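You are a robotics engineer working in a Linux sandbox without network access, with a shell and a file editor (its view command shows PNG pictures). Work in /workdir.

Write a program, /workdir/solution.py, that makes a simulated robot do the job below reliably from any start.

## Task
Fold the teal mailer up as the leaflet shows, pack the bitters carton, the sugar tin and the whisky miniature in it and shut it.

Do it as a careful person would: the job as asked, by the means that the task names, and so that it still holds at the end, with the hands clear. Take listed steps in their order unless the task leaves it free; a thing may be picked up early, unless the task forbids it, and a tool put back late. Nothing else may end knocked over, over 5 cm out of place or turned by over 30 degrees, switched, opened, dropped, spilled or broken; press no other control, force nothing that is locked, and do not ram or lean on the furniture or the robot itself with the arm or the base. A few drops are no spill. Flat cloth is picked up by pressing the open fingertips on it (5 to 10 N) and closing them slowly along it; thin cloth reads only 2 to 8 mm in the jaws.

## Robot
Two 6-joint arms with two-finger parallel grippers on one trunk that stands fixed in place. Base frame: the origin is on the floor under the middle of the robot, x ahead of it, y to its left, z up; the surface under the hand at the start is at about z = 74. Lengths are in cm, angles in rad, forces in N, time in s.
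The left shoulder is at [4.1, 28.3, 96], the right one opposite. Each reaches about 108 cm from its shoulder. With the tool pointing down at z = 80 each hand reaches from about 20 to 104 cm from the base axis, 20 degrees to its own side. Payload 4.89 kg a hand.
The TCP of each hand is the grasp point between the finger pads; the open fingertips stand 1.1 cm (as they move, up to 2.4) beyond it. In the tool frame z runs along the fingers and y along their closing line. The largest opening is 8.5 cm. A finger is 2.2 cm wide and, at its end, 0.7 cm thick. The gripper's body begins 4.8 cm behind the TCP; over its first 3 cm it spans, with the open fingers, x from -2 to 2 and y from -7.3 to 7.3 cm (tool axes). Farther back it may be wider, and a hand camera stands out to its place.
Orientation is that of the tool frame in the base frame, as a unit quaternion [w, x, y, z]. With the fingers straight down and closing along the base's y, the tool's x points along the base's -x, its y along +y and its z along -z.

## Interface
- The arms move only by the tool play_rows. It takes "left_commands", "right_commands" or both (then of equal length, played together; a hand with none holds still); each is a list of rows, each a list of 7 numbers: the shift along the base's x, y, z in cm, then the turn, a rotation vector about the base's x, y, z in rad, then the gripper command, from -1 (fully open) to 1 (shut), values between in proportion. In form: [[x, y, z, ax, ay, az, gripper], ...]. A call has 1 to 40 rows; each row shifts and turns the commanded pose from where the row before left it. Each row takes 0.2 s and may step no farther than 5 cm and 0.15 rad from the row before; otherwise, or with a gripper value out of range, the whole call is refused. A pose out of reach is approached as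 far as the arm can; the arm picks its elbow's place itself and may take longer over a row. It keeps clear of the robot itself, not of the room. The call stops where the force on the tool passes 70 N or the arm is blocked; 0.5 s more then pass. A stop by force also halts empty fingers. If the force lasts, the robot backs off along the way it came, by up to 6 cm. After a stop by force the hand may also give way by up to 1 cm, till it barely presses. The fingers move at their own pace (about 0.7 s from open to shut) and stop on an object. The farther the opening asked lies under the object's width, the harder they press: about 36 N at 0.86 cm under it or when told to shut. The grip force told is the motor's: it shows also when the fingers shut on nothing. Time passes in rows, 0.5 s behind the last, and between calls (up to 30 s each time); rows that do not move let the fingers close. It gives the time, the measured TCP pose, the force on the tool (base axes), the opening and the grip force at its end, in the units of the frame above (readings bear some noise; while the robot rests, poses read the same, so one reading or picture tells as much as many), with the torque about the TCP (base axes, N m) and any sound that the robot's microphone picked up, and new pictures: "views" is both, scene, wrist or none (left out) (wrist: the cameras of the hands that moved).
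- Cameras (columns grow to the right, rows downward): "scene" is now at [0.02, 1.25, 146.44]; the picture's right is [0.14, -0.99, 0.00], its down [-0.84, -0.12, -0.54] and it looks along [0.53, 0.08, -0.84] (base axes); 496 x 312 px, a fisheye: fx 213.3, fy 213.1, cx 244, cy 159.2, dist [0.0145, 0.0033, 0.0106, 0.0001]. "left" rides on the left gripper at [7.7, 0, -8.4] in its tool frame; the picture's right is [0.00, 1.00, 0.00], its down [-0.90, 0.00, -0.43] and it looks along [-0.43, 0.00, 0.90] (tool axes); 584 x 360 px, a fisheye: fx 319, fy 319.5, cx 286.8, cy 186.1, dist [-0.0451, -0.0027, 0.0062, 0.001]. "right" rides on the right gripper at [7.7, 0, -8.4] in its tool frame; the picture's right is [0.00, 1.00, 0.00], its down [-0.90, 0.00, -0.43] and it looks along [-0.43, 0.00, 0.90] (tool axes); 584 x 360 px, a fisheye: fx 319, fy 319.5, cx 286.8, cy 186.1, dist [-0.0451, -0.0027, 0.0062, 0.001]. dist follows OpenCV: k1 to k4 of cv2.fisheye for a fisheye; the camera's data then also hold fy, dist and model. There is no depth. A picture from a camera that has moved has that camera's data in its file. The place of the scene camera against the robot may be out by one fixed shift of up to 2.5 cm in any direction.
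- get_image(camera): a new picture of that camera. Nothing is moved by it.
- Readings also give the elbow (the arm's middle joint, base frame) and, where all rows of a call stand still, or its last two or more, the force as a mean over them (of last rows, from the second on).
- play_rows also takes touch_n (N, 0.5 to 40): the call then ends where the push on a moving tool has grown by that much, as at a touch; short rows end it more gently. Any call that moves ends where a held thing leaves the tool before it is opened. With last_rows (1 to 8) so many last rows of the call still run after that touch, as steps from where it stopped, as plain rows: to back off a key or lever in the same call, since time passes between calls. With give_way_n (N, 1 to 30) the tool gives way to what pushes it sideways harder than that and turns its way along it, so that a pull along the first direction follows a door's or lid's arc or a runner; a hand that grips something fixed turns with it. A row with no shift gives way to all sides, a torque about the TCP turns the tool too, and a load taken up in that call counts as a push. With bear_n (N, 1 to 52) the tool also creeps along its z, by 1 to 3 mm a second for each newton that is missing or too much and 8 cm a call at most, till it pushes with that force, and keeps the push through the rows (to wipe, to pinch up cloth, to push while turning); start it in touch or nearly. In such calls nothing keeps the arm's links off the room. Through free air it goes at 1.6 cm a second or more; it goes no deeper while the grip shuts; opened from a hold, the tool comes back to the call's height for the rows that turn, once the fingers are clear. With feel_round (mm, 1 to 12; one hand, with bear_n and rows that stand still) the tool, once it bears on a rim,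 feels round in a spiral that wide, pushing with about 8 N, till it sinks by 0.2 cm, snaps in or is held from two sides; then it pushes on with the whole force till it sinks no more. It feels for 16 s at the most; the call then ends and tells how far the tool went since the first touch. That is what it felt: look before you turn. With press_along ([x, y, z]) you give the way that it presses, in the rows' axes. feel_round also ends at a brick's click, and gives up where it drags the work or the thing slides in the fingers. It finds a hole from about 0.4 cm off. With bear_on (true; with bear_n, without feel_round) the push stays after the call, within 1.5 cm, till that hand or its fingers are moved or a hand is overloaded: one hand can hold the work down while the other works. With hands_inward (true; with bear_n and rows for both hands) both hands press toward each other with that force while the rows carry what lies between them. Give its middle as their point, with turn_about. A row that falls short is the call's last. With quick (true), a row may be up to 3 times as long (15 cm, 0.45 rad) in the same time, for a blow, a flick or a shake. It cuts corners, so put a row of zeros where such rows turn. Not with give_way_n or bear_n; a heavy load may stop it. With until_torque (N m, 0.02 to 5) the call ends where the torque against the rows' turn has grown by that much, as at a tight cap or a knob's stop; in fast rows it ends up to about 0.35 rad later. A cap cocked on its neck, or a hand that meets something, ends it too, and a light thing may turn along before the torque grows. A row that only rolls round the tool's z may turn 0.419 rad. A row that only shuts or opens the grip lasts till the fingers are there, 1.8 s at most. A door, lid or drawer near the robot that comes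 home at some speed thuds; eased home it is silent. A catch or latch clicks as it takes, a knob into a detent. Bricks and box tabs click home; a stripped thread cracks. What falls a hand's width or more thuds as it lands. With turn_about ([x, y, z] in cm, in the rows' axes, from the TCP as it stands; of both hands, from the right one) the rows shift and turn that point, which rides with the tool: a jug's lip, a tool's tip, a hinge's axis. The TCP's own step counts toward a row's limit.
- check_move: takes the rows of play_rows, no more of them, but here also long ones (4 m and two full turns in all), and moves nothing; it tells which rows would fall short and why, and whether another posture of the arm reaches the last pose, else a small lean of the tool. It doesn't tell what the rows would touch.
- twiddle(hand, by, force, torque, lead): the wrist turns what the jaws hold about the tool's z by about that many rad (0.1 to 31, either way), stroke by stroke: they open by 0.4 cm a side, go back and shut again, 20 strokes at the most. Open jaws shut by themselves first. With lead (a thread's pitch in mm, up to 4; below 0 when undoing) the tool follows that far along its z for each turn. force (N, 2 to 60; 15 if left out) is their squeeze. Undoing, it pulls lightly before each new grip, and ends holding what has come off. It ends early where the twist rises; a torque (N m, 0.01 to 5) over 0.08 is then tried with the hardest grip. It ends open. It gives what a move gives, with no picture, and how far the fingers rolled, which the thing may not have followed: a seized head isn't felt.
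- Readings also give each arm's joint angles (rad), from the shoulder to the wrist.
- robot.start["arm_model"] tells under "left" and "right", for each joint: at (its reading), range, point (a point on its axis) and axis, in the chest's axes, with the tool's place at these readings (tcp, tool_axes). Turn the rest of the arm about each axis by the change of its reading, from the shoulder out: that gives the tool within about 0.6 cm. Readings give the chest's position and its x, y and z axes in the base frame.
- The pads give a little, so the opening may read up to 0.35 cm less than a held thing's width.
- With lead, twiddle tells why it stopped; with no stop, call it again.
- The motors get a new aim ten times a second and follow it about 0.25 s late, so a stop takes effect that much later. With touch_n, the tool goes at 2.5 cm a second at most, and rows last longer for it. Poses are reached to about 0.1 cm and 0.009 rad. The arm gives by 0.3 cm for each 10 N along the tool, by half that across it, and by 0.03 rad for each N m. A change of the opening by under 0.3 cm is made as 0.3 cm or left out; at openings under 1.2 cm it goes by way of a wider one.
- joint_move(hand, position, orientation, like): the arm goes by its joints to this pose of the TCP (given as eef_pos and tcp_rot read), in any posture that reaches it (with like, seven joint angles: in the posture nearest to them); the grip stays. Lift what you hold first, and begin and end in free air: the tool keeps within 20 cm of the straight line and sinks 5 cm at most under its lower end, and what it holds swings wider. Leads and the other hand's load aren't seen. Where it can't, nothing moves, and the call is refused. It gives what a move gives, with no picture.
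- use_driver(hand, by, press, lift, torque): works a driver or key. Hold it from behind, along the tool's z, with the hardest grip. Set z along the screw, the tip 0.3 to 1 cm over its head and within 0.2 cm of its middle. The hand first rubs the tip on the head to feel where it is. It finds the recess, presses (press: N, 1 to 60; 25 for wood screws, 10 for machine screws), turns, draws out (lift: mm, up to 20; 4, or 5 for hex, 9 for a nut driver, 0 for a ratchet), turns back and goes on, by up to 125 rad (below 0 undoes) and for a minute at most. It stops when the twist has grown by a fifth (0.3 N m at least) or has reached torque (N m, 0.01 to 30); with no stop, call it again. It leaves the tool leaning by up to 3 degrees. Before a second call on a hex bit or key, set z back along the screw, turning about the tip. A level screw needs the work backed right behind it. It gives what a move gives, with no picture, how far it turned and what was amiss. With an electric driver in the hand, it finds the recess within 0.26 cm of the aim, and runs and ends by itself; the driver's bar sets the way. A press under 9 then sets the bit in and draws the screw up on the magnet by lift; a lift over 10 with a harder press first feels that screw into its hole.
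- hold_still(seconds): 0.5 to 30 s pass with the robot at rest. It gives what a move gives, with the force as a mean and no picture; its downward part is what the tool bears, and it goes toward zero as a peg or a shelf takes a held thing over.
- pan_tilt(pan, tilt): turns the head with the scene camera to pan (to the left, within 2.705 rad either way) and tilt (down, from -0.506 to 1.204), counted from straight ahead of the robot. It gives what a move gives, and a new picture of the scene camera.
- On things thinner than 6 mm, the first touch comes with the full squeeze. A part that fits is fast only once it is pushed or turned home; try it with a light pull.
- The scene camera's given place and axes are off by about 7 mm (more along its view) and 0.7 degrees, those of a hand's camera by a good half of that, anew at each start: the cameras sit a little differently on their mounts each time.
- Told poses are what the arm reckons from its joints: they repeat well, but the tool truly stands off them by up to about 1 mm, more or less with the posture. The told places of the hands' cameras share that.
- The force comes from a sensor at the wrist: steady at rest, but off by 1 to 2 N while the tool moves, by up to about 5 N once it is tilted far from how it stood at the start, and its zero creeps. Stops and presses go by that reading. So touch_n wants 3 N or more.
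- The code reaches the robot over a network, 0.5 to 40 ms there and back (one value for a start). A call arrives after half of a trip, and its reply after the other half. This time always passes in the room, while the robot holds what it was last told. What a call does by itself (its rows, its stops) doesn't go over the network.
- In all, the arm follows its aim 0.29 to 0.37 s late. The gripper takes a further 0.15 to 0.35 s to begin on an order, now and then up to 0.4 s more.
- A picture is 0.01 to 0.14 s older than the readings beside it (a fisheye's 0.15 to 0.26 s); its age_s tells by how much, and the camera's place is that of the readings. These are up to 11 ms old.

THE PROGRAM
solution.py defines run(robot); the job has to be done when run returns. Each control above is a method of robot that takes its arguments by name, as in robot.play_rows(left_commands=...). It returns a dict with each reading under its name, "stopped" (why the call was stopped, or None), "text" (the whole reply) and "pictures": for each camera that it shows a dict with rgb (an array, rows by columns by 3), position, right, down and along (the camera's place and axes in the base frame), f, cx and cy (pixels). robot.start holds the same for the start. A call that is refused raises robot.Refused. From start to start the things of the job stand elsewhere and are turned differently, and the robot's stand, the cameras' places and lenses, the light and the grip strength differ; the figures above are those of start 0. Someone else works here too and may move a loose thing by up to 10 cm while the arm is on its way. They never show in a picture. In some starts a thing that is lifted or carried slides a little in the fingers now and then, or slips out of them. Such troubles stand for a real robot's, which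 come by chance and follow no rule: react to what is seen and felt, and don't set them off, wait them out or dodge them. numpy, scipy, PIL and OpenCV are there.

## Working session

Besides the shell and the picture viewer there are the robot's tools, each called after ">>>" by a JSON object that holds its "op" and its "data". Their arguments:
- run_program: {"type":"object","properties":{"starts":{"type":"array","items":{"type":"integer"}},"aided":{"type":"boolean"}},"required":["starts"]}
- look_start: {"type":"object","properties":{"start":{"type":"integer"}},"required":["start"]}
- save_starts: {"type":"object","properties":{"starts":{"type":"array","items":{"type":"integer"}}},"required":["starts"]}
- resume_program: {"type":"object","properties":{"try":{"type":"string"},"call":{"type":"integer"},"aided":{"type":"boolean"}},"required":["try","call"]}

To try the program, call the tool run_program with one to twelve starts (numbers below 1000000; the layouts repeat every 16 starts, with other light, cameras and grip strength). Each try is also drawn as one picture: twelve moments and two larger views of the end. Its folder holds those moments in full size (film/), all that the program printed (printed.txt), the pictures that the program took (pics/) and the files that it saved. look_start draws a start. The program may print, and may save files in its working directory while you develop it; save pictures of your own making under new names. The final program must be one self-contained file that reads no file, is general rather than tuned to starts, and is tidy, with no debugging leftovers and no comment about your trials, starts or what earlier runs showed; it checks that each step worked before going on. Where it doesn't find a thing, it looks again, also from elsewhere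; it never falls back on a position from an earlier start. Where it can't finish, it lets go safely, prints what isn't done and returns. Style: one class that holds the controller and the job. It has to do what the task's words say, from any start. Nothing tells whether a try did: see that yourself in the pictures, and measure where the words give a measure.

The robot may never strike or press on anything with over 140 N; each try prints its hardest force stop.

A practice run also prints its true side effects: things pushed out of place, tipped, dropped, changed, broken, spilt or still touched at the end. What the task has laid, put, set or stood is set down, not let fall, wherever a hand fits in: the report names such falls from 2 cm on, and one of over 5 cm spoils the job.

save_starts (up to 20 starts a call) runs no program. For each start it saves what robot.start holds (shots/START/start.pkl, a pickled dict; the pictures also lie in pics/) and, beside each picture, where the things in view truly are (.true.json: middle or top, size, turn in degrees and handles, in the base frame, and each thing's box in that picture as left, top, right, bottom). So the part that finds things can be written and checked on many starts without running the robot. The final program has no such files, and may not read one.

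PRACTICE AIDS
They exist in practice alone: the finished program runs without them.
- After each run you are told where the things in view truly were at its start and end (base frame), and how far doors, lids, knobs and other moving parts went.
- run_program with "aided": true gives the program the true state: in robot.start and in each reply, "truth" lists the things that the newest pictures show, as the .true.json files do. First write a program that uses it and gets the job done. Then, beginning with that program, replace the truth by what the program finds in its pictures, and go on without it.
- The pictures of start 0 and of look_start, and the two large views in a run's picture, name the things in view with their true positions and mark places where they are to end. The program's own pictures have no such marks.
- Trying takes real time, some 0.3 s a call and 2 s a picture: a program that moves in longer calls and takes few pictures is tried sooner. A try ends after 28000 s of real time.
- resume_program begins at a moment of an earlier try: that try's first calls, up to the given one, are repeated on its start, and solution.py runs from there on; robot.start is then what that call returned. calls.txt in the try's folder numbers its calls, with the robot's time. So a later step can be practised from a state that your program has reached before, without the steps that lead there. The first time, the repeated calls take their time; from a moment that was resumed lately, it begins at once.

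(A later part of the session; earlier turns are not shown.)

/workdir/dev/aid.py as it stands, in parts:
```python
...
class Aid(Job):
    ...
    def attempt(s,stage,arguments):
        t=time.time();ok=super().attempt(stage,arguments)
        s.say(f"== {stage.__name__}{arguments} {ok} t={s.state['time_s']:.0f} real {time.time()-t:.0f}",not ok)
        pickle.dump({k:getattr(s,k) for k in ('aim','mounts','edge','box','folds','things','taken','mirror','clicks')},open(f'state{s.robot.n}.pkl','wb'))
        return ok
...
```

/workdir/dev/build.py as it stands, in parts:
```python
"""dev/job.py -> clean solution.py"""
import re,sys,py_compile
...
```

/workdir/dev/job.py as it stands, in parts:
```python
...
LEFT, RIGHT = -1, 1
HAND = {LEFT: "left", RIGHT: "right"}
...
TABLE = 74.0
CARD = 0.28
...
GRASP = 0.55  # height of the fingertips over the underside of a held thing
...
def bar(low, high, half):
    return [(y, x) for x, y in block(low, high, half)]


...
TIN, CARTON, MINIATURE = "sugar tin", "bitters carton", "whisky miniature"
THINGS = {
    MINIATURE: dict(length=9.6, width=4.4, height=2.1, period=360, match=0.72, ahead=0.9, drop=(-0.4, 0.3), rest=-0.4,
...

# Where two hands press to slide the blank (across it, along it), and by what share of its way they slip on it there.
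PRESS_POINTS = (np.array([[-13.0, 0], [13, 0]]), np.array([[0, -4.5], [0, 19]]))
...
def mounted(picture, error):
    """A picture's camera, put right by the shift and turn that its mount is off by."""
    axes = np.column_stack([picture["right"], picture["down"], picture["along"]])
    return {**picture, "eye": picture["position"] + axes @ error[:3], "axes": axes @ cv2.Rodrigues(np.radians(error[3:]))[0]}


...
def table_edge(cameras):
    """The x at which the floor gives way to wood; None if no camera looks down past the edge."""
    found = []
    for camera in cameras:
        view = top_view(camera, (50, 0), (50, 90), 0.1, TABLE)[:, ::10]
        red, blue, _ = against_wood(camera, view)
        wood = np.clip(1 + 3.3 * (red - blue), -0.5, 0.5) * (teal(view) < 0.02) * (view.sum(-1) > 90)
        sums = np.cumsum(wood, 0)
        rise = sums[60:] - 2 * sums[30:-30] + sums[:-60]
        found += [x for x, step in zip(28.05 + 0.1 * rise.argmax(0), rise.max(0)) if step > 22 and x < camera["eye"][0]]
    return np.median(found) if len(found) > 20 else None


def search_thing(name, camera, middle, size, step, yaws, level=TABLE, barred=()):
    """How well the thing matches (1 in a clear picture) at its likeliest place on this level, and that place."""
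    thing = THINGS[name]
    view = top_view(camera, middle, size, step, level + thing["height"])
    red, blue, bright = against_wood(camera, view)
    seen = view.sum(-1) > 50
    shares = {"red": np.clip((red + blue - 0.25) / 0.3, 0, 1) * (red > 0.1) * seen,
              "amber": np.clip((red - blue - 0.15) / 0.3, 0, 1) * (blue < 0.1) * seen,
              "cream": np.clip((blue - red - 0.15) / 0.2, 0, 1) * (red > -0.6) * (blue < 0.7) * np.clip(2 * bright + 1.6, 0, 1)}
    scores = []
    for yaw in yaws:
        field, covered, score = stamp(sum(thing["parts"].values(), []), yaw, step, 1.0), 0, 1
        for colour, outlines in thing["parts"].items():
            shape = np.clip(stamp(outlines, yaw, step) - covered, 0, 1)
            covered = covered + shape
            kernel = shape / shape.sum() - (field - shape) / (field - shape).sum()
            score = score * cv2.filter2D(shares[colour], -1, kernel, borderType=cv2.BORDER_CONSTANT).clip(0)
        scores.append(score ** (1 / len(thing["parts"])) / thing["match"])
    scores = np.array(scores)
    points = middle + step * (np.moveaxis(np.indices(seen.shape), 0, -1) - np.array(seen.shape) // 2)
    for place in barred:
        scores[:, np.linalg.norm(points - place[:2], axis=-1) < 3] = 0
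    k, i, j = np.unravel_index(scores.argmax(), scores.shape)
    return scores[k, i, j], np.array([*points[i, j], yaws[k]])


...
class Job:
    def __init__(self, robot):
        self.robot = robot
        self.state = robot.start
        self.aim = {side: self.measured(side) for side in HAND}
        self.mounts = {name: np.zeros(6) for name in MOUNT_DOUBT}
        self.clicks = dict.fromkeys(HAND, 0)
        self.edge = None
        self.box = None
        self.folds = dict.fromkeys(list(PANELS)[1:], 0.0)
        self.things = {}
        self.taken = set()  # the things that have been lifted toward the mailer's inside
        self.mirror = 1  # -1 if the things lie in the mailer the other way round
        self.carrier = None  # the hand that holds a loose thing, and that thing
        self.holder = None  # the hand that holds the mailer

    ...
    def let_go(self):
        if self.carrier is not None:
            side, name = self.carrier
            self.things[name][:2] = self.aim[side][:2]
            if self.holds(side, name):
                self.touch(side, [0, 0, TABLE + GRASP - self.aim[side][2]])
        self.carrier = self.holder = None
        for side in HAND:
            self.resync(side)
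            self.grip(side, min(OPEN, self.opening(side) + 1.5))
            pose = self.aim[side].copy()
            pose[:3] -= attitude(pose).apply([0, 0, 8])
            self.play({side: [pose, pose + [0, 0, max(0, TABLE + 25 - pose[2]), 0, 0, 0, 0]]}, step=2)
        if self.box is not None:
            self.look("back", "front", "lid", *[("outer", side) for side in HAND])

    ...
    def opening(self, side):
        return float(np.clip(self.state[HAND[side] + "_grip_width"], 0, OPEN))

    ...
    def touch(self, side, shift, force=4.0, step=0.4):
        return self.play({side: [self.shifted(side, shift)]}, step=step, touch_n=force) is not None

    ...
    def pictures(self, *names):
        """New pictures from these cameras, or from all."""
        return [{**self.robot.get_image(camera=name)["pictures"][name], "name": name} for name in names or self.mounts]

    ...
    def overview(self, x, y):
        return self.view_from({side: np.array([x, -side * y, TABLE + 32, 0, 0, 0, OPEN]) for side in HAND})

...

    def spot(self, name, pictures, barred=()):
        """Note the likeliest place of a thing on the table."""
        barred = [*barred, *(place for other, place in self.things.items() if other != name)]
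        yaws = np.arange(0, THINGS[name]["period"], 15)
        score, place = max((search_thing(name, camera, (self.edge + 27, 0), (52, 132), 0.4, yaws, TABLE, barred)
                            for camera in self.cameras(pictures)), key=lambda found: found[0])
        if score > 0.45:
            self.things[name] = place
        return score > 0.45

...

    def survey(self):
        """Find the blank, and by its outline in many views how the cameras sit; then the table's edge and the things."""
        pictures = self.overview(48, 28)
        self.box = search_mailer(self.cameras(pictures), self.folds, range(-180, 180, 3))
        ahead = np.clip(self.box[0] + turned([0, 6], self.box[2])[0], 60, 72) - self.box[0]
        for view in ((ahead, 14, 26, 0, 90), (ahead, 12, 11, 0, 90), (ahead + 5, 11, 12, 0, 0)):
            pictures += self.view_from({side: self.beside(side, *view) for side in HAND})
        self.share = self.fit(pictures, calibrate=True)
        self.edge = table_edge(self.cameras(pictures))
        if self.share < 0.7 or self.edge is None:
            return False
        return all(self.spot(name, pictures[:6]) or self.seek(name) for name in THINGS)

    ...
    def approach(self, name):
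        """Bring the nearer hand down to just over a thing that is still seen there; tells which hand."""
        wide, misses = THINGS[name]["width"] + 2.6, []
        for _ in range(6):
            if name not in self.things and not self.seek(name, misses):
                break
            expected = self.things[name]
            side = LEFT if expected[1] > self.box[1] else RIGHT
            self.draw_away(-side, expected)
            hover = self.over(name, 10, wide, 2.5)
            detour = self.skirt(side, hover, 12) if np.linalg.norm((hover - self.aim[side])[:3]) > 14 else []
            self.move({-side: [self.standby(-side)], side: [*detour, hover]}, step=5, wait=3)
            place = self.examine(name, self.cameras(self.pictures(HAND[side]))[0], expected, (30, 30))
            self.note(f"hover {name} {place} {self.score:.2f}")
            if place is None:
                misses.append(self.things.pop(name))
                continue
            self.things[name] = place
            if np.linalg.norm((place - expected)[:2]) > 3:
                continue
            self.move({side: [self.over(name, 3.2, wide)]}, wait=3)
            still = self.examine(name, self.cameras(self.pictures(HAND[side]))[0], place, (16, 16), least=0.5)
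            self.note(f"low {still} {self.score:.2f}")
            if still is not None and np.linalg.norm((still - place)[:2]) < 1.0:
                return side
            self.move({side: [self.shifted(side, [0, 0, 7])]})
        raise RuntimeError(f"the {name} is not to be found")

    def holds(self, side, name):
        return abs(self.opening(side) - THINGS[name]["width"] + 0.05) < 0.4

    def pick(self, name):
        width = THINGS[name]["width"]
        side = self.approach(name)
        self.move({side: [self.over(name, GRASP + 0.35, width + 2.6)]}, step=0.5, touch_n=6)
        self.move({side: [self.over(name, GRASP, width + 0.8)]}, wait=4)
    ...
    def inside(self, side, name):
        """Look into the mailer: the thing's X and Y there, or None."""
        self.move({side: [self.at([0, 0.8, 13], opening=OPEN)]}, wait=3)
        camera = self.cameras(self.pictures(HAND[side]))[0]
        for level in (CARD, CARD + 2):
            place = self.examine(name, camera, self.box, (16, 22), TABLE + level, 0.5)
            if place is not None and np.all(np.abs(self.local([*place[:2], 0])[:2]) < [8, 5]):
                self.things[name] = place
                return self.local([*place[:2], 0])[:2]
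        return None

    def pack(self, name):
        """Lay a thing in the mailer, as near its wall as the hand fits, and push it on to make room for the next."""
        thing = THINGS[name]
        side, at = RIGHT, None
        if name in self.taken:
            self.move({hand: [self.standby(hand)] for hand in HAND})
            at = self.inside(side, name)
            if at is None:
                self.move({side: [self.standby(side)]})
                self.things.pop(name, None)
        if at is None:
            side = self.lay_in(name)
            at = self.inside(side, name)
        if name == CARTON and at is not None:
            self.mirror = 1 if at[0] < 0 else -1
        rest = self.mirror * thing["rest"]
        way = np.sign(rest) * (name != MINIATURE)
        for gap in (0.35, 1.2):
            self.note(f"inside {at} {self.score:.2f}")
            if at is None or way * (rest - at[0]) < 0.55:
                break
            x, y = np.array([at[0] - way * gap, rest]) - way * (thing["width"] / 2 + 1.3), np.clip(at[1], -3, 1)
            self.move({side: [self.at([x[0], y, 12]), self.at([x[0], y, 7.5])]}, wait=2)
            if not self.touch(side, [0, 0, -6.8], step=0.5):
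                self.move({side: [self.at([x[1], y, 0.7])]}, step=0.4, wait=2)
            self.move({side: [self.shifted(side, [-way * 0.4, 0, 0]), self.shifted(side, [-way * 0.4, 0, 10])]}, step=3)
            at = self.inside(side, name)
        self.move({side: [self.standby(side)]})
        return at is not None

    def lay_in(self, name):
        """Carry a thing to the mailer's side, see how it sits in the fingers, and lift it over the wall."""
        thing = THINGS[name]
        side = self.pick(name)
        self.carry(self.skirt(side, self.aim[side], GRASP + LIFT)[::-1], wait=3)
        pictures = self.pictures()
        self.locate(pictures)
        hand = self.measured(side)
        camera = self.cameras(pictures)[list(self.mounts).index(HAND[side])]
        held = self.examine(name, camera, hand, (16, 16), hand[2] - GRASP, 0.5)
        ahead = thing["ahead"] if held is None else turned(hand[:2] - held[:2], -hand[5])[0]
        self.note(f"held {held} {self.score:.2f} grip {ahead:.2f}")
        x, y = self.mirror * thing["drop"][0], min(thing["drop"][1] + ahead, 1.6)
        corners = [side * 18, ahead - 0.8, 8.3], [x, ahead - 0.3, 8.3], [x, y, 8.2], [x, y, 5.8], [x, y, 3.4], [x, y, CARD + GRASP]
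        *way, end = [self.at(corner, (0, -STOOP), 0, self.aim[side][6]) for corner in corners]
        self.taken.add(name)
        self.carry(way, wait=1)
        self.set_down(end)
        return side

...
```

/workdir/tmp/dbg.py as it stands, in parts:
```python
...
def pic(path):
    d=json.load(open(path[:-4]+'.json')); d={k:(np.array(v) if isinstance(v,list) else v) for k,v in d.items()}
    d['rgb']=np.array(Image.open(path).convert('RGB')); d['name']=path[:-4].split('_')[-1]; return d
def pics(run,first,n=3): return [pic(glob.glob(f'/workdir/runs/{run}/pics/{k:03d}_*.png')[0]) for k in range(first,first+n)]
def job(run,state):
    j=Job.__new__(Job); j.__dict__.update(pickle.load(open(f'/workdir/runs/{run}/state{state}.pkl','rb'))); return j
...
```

View /workdir/tmp/m.png

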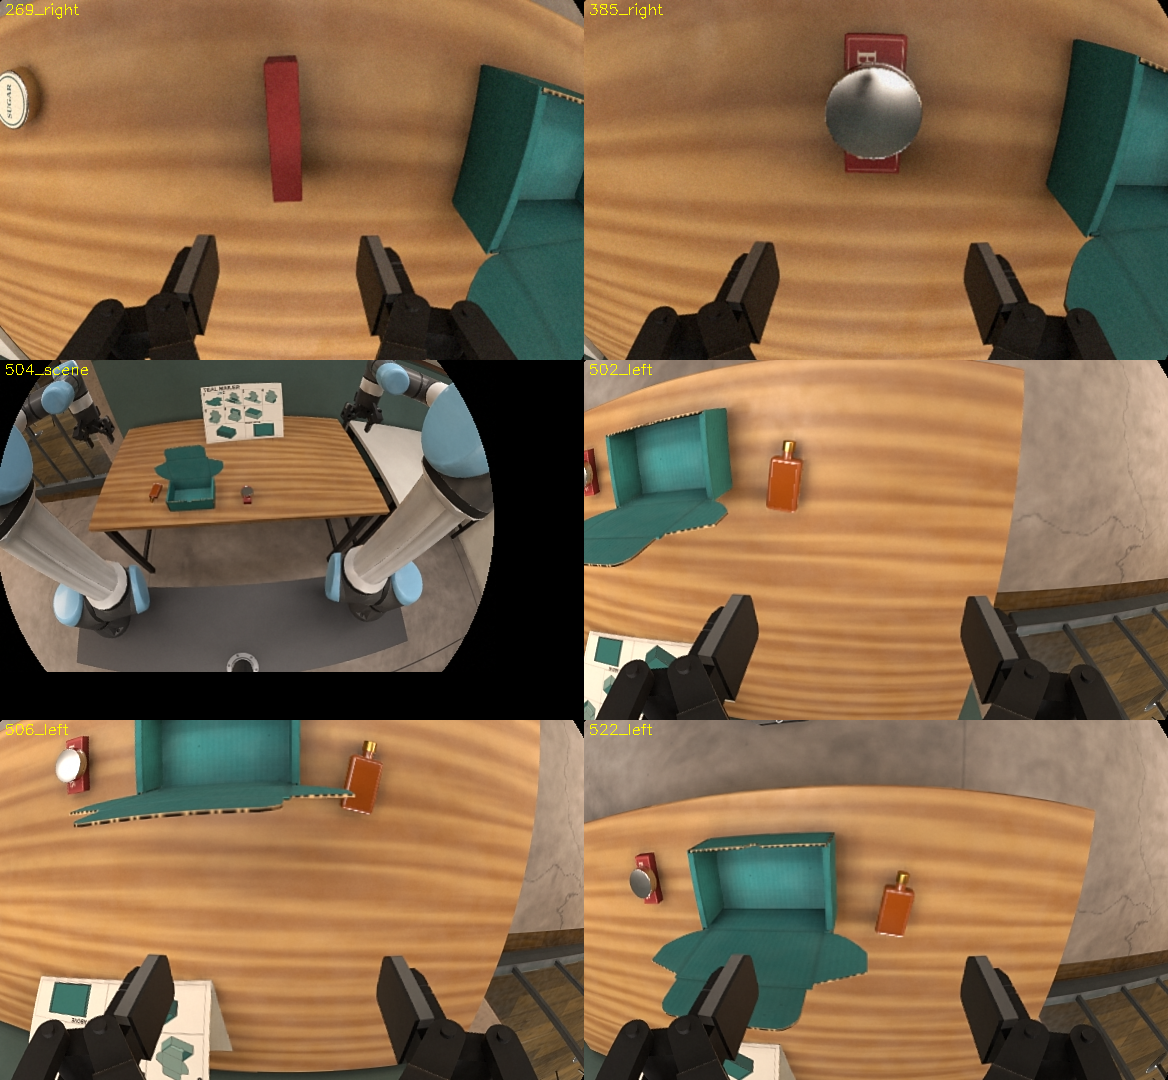

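```bash
cd /workdir; python - <<'E'
s=open('dev/job.py').read()
def rep(a,b,n=1):
    global s
    assert s.count(a)==n,(s.count(a),a)
    s=s.replace(a,b)
a=s.index('THINGS = {');b=s.index('# Where two hands press')
s=s[:a]+'''DISC = [(2.5 * np.cos(a), 2.5 * np.sin(a)) for a in np.arange(24) * np.pi / 12]
BOTTLE = [bar(-4.7, 2.4, 2.1), bar(2.4, 4.8, 0.7)]
THINGS = {
    MINIATURE: dict(length=9.6, width=4.4, height=2.1, period=360, match=0.72, ahead=0.9, drop=(-0.4, 0.3), rest=-0.4,
                    parts={"cream": [bar(-3.7, 1.55, 1.5)], "amber": BOTTLE}),
    CARTON: dict(length=8.5, width=3.4, height=1.8, period=180, match=0.79, ahead=0, drop=(-2.6, 0.2), rest=-5.9,
                 parts={"red": [bar(-4.25, 4.25, 1.7)]}),
    TIN: dict(length=5.2, width=5.2, height=1.8, period=1, match=0.93, ahead=0, drop=(1.9, -2.1), rest=4.95, parts={"cream": [DISC]}),
}
# What is different about a thing that has tumbled over in a fall.
TUMBLED = {
    MINIATURE: dict(match=0.8, parts={"amber": BOTTLE}),
    CARTON: dict(width=1.8, height=3.4, match=0.9, parts={"red": [bar(-4.25, 4.25, 0.9)]}),
    TIN: dict(parts={"grey": [DISC]}),
}

'''+s[b:]
rep('''def search_thing(name, camera, middle, size, step, yaws, level=TABLE, barred=()):''','''def search_thing(thing, camera, middle, size, step, yaws, level, barred):''')
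rep('''    thing = THINGS[name]
    view = top_view''','''    view = top_view''')
rep('''    shares = {"red"''','''    pale = np.clip((blue - red - 0.15) / 0.2, 0, 1) * (red > -0.6) * (blue < 0.7)
    shares = {"red"''')
rep('''              "cream": np.clip((blue - red - 0.15) / 0.2, 0, 1) * (red > -0.6) * (blue < 0.7) * np.clip(2 * bright + 1.6, 0, 1)}''',
'''              "cream": pale * np.clip(2 * bright + 1.6, 0, 1),
              "grey": pale * np.clip(2 * bright + 2.8, 0, 1)}''')
rep('''        self.things = {}
''','''        self.things = {}
        self.looks = {name: [thing] for name, thing in THINGS.items()}  # how each may look, the look seen last first
''')
rep('''            self.things[name][:2] = self.aim[side][:2]
''','''            self.things[name][:2] = self.aim[side][:2]
''')
rep('''                self.touch(side, [0, 0, TABLE + GRASP - self.aim[side][2]])
''','''                self.touch(side, [0, 0, TABLE + GRASP - self.aim[side][2]])
            self.looks[name] = [THINGS[name], {**THINGS[name], **TUMBLED[name]}]
''')
a=s.index('    def spot(self');b=s.index('    def survey(self')
s=s[:a]+'''    def search(self, name, cameras, middle, size, step, yaws, level=TABLE, barred=()):
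        """The best match for a thing, away from the others: its score, its place and its look."""
        barred = [*barred, *(place for other, place in self.things.items() if other != name)]
        return max(((*search_thing(look, camera, middle[:2], size, step, yaws, level, barred), look)
                    for camera in cameras for look in self.looks[name]), key=lambda found: found[0])

    def spot(self, name, pictures, barred=()):
        """Note the likeliest place of a thing on the table."""
        yaws = np.arange(0, THINGS[name]["period"], 15)
        score, place, _ = self.search(name, self.cameras(pictures), (self.edge + 27, 0), (52, 132), 0.4, yaws, barred=barred)
        self.score = score
        if score > 0.45:
            self.things[name] = place
        return score > 0.45

    def seek(self, name, barred=()):
        return any(self.spot(name, self.overview(x, y), barred) for x, y in ((48, 30), (58, 45), (66, 24)))

    def examine(self, name, picture, middle, size, level=TABLE, least=0.7):
        """The thing's exact place near a point, from a close picture; None if it is not there."""
        period, cameras = THINGS[name]["period"], self.cameras([picture])
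        _, place, _ = self.search(name, cameras, middle, size, 0.25, np.arange(0, period, 10), level)
        yaws = place[2] + np.arange(-8, 9) if period > 1 else [0]
        score, place, seen = self.search(name, cameras, place, (15, 15), 0.08, yaws, level)
        self.score = score
        if score < least:
            return None
        self.looks[name].sort(key=lambda look: look is not seen)
        return place

'''+s[b:]
rep('''self.cameras(self.pictures(HAND[side]))[0], expected''','''*self.pictures(HAND[side]), expected''')
rep('''self.cameras(self.pictures(HAND[side]))[0], place''','''*self.pictures(HAND[side]), place''')
rep('''        camera = self.cameras(self.pictures(HAND[side]))[0]
        for level in (CARD, CARD + 2):
            place = self.examine(name, camera,''','''        picture, = self.pictures(HAND[side])
        for level in (CARD, CARD + 2):
            place = self.examine(name, picture,''')
rep('''        camera = self.cameras(pictures)[list(self.mounts).index(HAND[side])]
        held = self.examine(name, camera, hand,''','''        held = self.examine(name, pictures[list(self.mounts).index(HAND[side])], hand,''')
rep('''    def holds(self, side, name):
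        return abs(self.opening(side) - THINGS[name]["width"] + 0.05) < 0.4

    def pick(self, name):
        width = THINGS[name]["width"]
        side = self.approach(name)
''','''    def width(self, name):
        return self.looks[name][0]["width"]

    def holds(self, side, name):
        return abs(self.opening(side) - self.width(name) + 0.05) < 0.4

    def pick(self, name):
        side = self.approach(name)
        width = self.width(name)
''')
rep('''way * (thing["width"] / 2 + 1.3)''','''way * (self.width(name) / 2 + 1.3)''')
rep('''        thing = THINGS[name]
        side, at = RIGHT, None''','''        side, at = RIGHT, None''')
rep('''self.mirror * thing["rest"]''','''self.mirror * THINGS[name]["rest"]''')
open('dev/job.py','w').write(s)
s=open('dev/aid.py').read()
s=s.replace("'taken','mirror'","'taken','mirror','looks'")
open('dev/aid.py','w').write(s)
E
ls runs/053_start9/*.pkl; cat > tmp/t1.py <<'E'
from dbg import *
run='053_start9'
def J(n):
    j=job(run,n); j.looks={k:[THINGS[k],{**THINGS[k],**TUMBLED[k]}] for k in THINGS}; return j
def P(n,r=run): return pic(glob.glob(f'/workdir/runs/{r}/pics/{n:03d}_*.png')[0])
def each(j,name,cams,mid,size,step,level=TABLE):
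    ys=np.arange(0,THINGS[name]['period'],15 if step>.3 else 10)
    return ' | '.join('%.2f %s'%max((search_thing(l,c,np.array(mid),size,step,ys,level,[]) for c in cams),key=lambda f:f[0]) for l in j.looks[name]).replace('  ',' ')
j=J(21)
for n in (254,271,283,287,291): print('carton far',n,each(j,CARTON,j.cameras(pics(run,n)),(j.edge+27,0),(52,132),.4))
for n in (269,275,281): print('carton near',n,each(j,CARTON,j.cameras([P(n)]),(55,-11),(30,30),.25))
print('carton flat',each(j,CARTON,j.cameras([P(229)]),(71,-30),(30,30),.25))
for n in (370,387,393,502,506,522): print('tin far',n,each(j,TIN,j.cameras(pics(run,n)),(j.edge+27,0),(52,132),.4))
for n in (385,): print('tin near',n,each(j,TIN,j.cameras([P(n)]),(55,-6),(30,30),.25,TABLE+1.8))
for n in (391,397,403,409,415): print('tin false',n,each(j,TIN,j.cameras([P(n)]),P(n)['position'][:2]+[6,0],(30,30),.25))
for n in (498,502,506,514,522): print('min far',n,each(j,MINIATURE,j.cameras(pics(run,n)),(j.edge+27,0),(52,132),.4))
print('min flat',each(j,MINIATURE,j.cameras([P(473)]),(53,37),(30,30),.25))
E
cd tmp; python t1.py
```

```text
runs/053_start9/state116.pkl
runs/053_start9/state137.pkl
runs/053_start9/state196.pkl
runs/053_start9/state21.pkl
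runs/053_start9/state244.pkl
runs/053_start9/state265.pkl
runs/053_start9/state289.pkl
runs/053_start9/state313.pkl
runs/053_start9/state74.pkl
carton far 254 0.94 [ 54.55 -10.8  0. ] | 0.91 [ 53.75 -10.8  0. ]
carton far 271 0.92 [ 54.55 -11.2  0. ] | 0.84 [ 53.75 -10.8  0. ]
carton far 283 0.94 [ 54.55 -11.2  0. ] | 0.85 [ 53.75 -10.8  0. ]
carton far 287 0.90 [ 54.55 -10.8  0. ] | 0.86 [ 53.75 -10.8  0. ]
carton far 291 0.89 [ 54.95 -11.2  0. ] | 0.84 [ 53.75 -10.8  0. ]
carton near 269 0.67 [ 55. -11. 170.] | 0.93 [ 54.25 -11.   0. ]
carton near 275 0.68 [ 55. -11. 170.] | 0.93 [ 54.5 -11.  0. ]
carton near 281 0.62 [ 54.25 -11.25 10. ] | 0.91 [ 54.25 -11.   0. ]
carton flat 0.92 [ 71.5 -30.5 10. ] | 0.59 [ 70.75 -29.75 10. ]
tin far 370 0.76 [56.15 -6.4  0. ] | 0.86 [55.35 -5.2  0. ]
tin far 387 0.76 [55.35 -7.6  0. ] | 0.90 [55.35 -5.6  0. ]
tin far 393 0.76 [55.35 -7.6  0. ] | 0.88 [55.35 -5.6  0. ]
tin far 502 0.80 [56.15 -6.4  0. ] | 0.91 [54.55 -4.8  0. ]
tin far 506 0.82 [56.15 -6.4  0. ] | 0.87 [56.15 -6.4  0. ]
tin far 522 0.76 [55.35 -7.6  0. ] | 0.90 [55.35 -5.6  0. ]
tin near 385 0.79 [54.5 -6.25 0. ] | 0.93 [54.75 -6.25 0. ]
tin false 391 0.56 [104.62 -14.16  0. ] | 0.58 [107.37 -37.41  0. ]
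tin false 397 0.60 [103.31  4.85  0. ] | 0.57 [93.06 5.1  0. ]
tin false 403 0.60 [93.1  5.32 0. ] | 0.61 [93.1  5.57 0. ]
tin false 409 0.62 [ 95.17 -11.13  0. ] | 0.62 [ 95.17 -11.13  0. ]
tin false 415 0.59 [104.87 -17.18  0. ] | 0.53 [105.12 -24.43  0. ]
min far 498 0.38 [ 54.95 -7.6 270. ] | 0.93 [ 58.95 34.  165. ]
min far 502 0.35 [54.55 -5.2 90. ] | 0.93 [ 59.35 34.4 165. ]
min far 506 0.30 [54.55 -6.  60. ] | 0.78 [ 59.35 33.6 180. ]
min far 514 0.38 [54.55 -5.2 75. ] | 0.87 [ 58.95 34.  165. ]
min far 522 0.38 [ 54.55 -7.6 270. ] | 0.93 [ 58.95 34.  165. ]
min flat 0.91 [ 53. 37. 180.] | 0.46 [ 52.75 37.  180. ]
```

```bash
cd /workdir && cat dev/build.py && cat dev/aid.py && cat solution.py && ls runs | tail -30
```

```text
"""dev/job.py -> clean solution.py"""
import re,sys,py_compile
s=open('/workdir/dev/job.py').read()
s=s.replace('''    def note(self, text):
        pass

''','')
s=re.sub(r'\n *self\.note\(.*\)(?=\n)','',s)
s=s.replace("        self.score = score\n","")
s=s.replace('''            self.share = self.fit(pictures)
            if self.share > 0.45:''','''            if self.fit(pictures) > 0.45:''')
s=s.replace('self.share','share')
assert 'note' not in s.replace('Note the','') and 'self.score' not in s
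out=sys.argv[1] if len(sys.argv)>1 else '/workdir/solution.py'
open(out,'w').write(s); compile(s,out,'exec'); print(len(s.splitlines()),'lines, longest',max(map(len,s.splitlines())))
import sys, time, pickle, numpy as np
from job import *
np.set_printoptions(precision=2,suppress=True,linewidth=200)
SH={'front wall':'F','back wall':'B','lid':'Lid','tuck flap':'T','left outer wall':'LO','left wall top':'LT','left inner wall':'LI','right outer wall':'RO','right wall top':'RT','right inner wall':'RI','left front ear':'LFe','right front ear':'RFe','left back ear':'LBe','right back ear':'RBe','left lid wing':'LW','right lid wing':'RW'}
KEY={'front':'F','back':'B','lid':'Lid','flap':'T',**{(n,s):'LR'[s>0]+c for s in HAND for n,c in (('outer','O'),('top','T'),('inner','I'),('front ear','Fe'),('back ear','Be'),('wing','W'))}}
class Counter:
    def __init__(s,r,owner): s.r=r;s.n=0;s.start=r.start;s.Refused=r.Refused;s.o=owner
    def __getattr__(s,k):
        f=getattr(s.r,k)
        def g(**kw):
            s.n+=1;out=f(**kw);s.o.take(out)
            extra=[l for l in out.get('text','').split('\n') if any(w in l for w in('sound','heard','short','blocked','reach','passed','near','left the')) and k!='check_move' and 'row 2 (' not in l]
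            if extra: s.o.say('  ! '+' | '.join(extra)[:130],not any(w in extra[0] for w in ('heard: click','left the tool')))
            return out
        return g
class Aid(Job):
    """loud: 0 = only summary lines on screen (all in log.txt), shots: take pictures at notes"""
    loud=True;tries=1;shots=();far=False
    def __init__(s,robot):
        s.T={};s.log=open('log.txt','w');s.share=s.score=0
        super().__init__(Counter(robot,s));s.take(robot.start)
    def take(s,st): s.T.update({t['name']:t for t in st.get('truth') or []}); s.fresh=getattr(s,'fresh',set())|{t['name'] for t in st.get('truth') or []}
    def say(s,t,force=False):
        t=f"[{s.robot.n}] "+' '.join(t.split())
        s.log.write(t+'\n');s.log.flush()
        if s.loud or force: print(t)
    def truth(s):
        out=''
        if 'teal mailer' in s.fresh:
            m=s.T['teal mailer'];d=np.array([*m['centre'][:2],m['yaw']])-s.box;d[2]=wrap(d[2]);out=f"true-{d.round(1)}"+(f" t{m['tilt']}" if m['tilt'] else '')
        out+=' '+' '.join(f"{v}={s.T['teal mailer '+k]['now']:.0f}" for k,v in SH.items() if 'teal mailer '+k in s.fresh and abs(s.T['teal mailer '+k]['now'])>2.5)
        for n in THINGS:
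            if n in s.fresh and n in s.things:
                t=s.T[n];p=s.local(np.array(t['centre']))
                if abs(p[0])<9 and abs(p[1])<6 and s.folds['front']: out+=f" {n[:3]}@{p.round(1)}/{wrap(t['yaw']-s.box[2]-90,180):.0f}"+(f"t{t['tilt']}" if t['tilt'] else '')
                elif s.far and np.abs(t['centre'][:2]-s.things[n][:2]).max()>.15: out+=f" {n[:3]}-{(t['centre'][:2]-s.things[n][:2]).round(1)}"
        s.fresh=set();return out
    def note(s,text):
        for c in s.shots: s.robot.get_image(camera=c)
        h=' '.join(f"{HAND[k][0]}{s.local(s.measured(k)).round(2)}F{spin(-s.box[2]).apply(s.force(k)).round()}w{s.opening(k):.1f}" for k in HAND if s.aim[k][2]<TABLE+17.9)
        s.say(f'{text}: {h} {s.truth()}')
    def locate(s,pictures,unsure=()):
        ok=super().locate(pictures,unsure)
        s.say(f"seen {ok} {s.share:.2f} {s.box} "+' '.join(f'{KEY[k]}:{v:.0f}' for k,v in s.folds.items() if abs(v)>2 and abs(v-90)>2)+' | '+s.truth(),not ok)
        return ok
    def attempt(s,stage,arguments):
        t=time.time();ok=super().attempt(stage,arguments)
        s.say(f"== {stage.__name__}{arguments} {ok} t={s.state['time_s']:.0f} real {time.time()-t:.0f}",not ok)
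        pickle.dump({k:getattr(s,k) for k in ('aim','mounts','edge','box','folds','things','taken','mirror','looks','clicks')},open(f'state{s.robot.n}.pkl','wb'))
        return ok
    def survey(s):
        ok=super().survey();s.say(f"survey {s.share:.2f} edge {s.edge:.1f} {s.box} {s.truth()}",True);return ok
    def load(s,path):
        s.__dict__.update(pickle.load(open(path,'rb')))
    def run(s,first,last):
        allst=list(Job.stages(s))
        for _,st,a in allst[first:last]:
            if not any(s.attempt(st,a) for _ in range(s.tries)): return
        s.say('END '+s.truth()+' '+' '.join(f"{n[:3]}@{s.local(np.array(s.T[n]['centre'])).round(1)}" for n in THINGS if n in s.T),True)

class Slip(Aid):
    """Drops things on purpose on their way over the wall, at these X, to practise the recovery."""
    drops={}
    def carry(s,path,step=3.0,wait=0):
        side,name=s.carrier
        if len(path)==5 and s.drops.get(name):
            X=s.drops[name].pop(0);a,b=path[:2];xa,xb=s.local(a)[0],s.local(b)[0]
            p=a+(b-a)*(X-xa)/(xb-xa);q=a+(b-a)*(X-side*2.5-xa)/(xb-xa);r=a+(b-a)*(X-side*5-xa)/(xb-xa);q[6]=r[6]=p[6]+2.5
            s.play({side:[a,p,q,r]},step=3,wait=3);s.note('dropped')
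            t=s.T[name];s.say(f"lies {s.local(np.array(t['centre']))} yaw {t['yaw']} tilt {t['tilt']}",True)
            s.aim[side][6]=OPEN;raise RuntimeError('dropped')
        return super().carry(path,step,wait)
import sys; sys.path.insert(0,'/workdir/dev')
from aid import *
def run(robot):
    j=Slip(robot); j.loud=False; j.tries=3; j.load('/workdir/runs/049_start9/state189.pkl')
    j.drops={CARTON:[12.8],TIN:[12.5],MINIATURE:[-12.3]}
    for k in (8,9,10): j.run(k,k+1)
046_start6
046_start8
047_start6
048_start0
048_start1
048_start12
048_start3
048_start5
048_start8
049_start11
049_start14
049_start15
049_start7
049_start8
049_start9
050_start7
051_start16
051_start17
051_start18
051_start19
051_start20
051_start21
051_start22
051_start23
051_start24
051_start25
051_start26
051_start27
052_start9
053_start9
```

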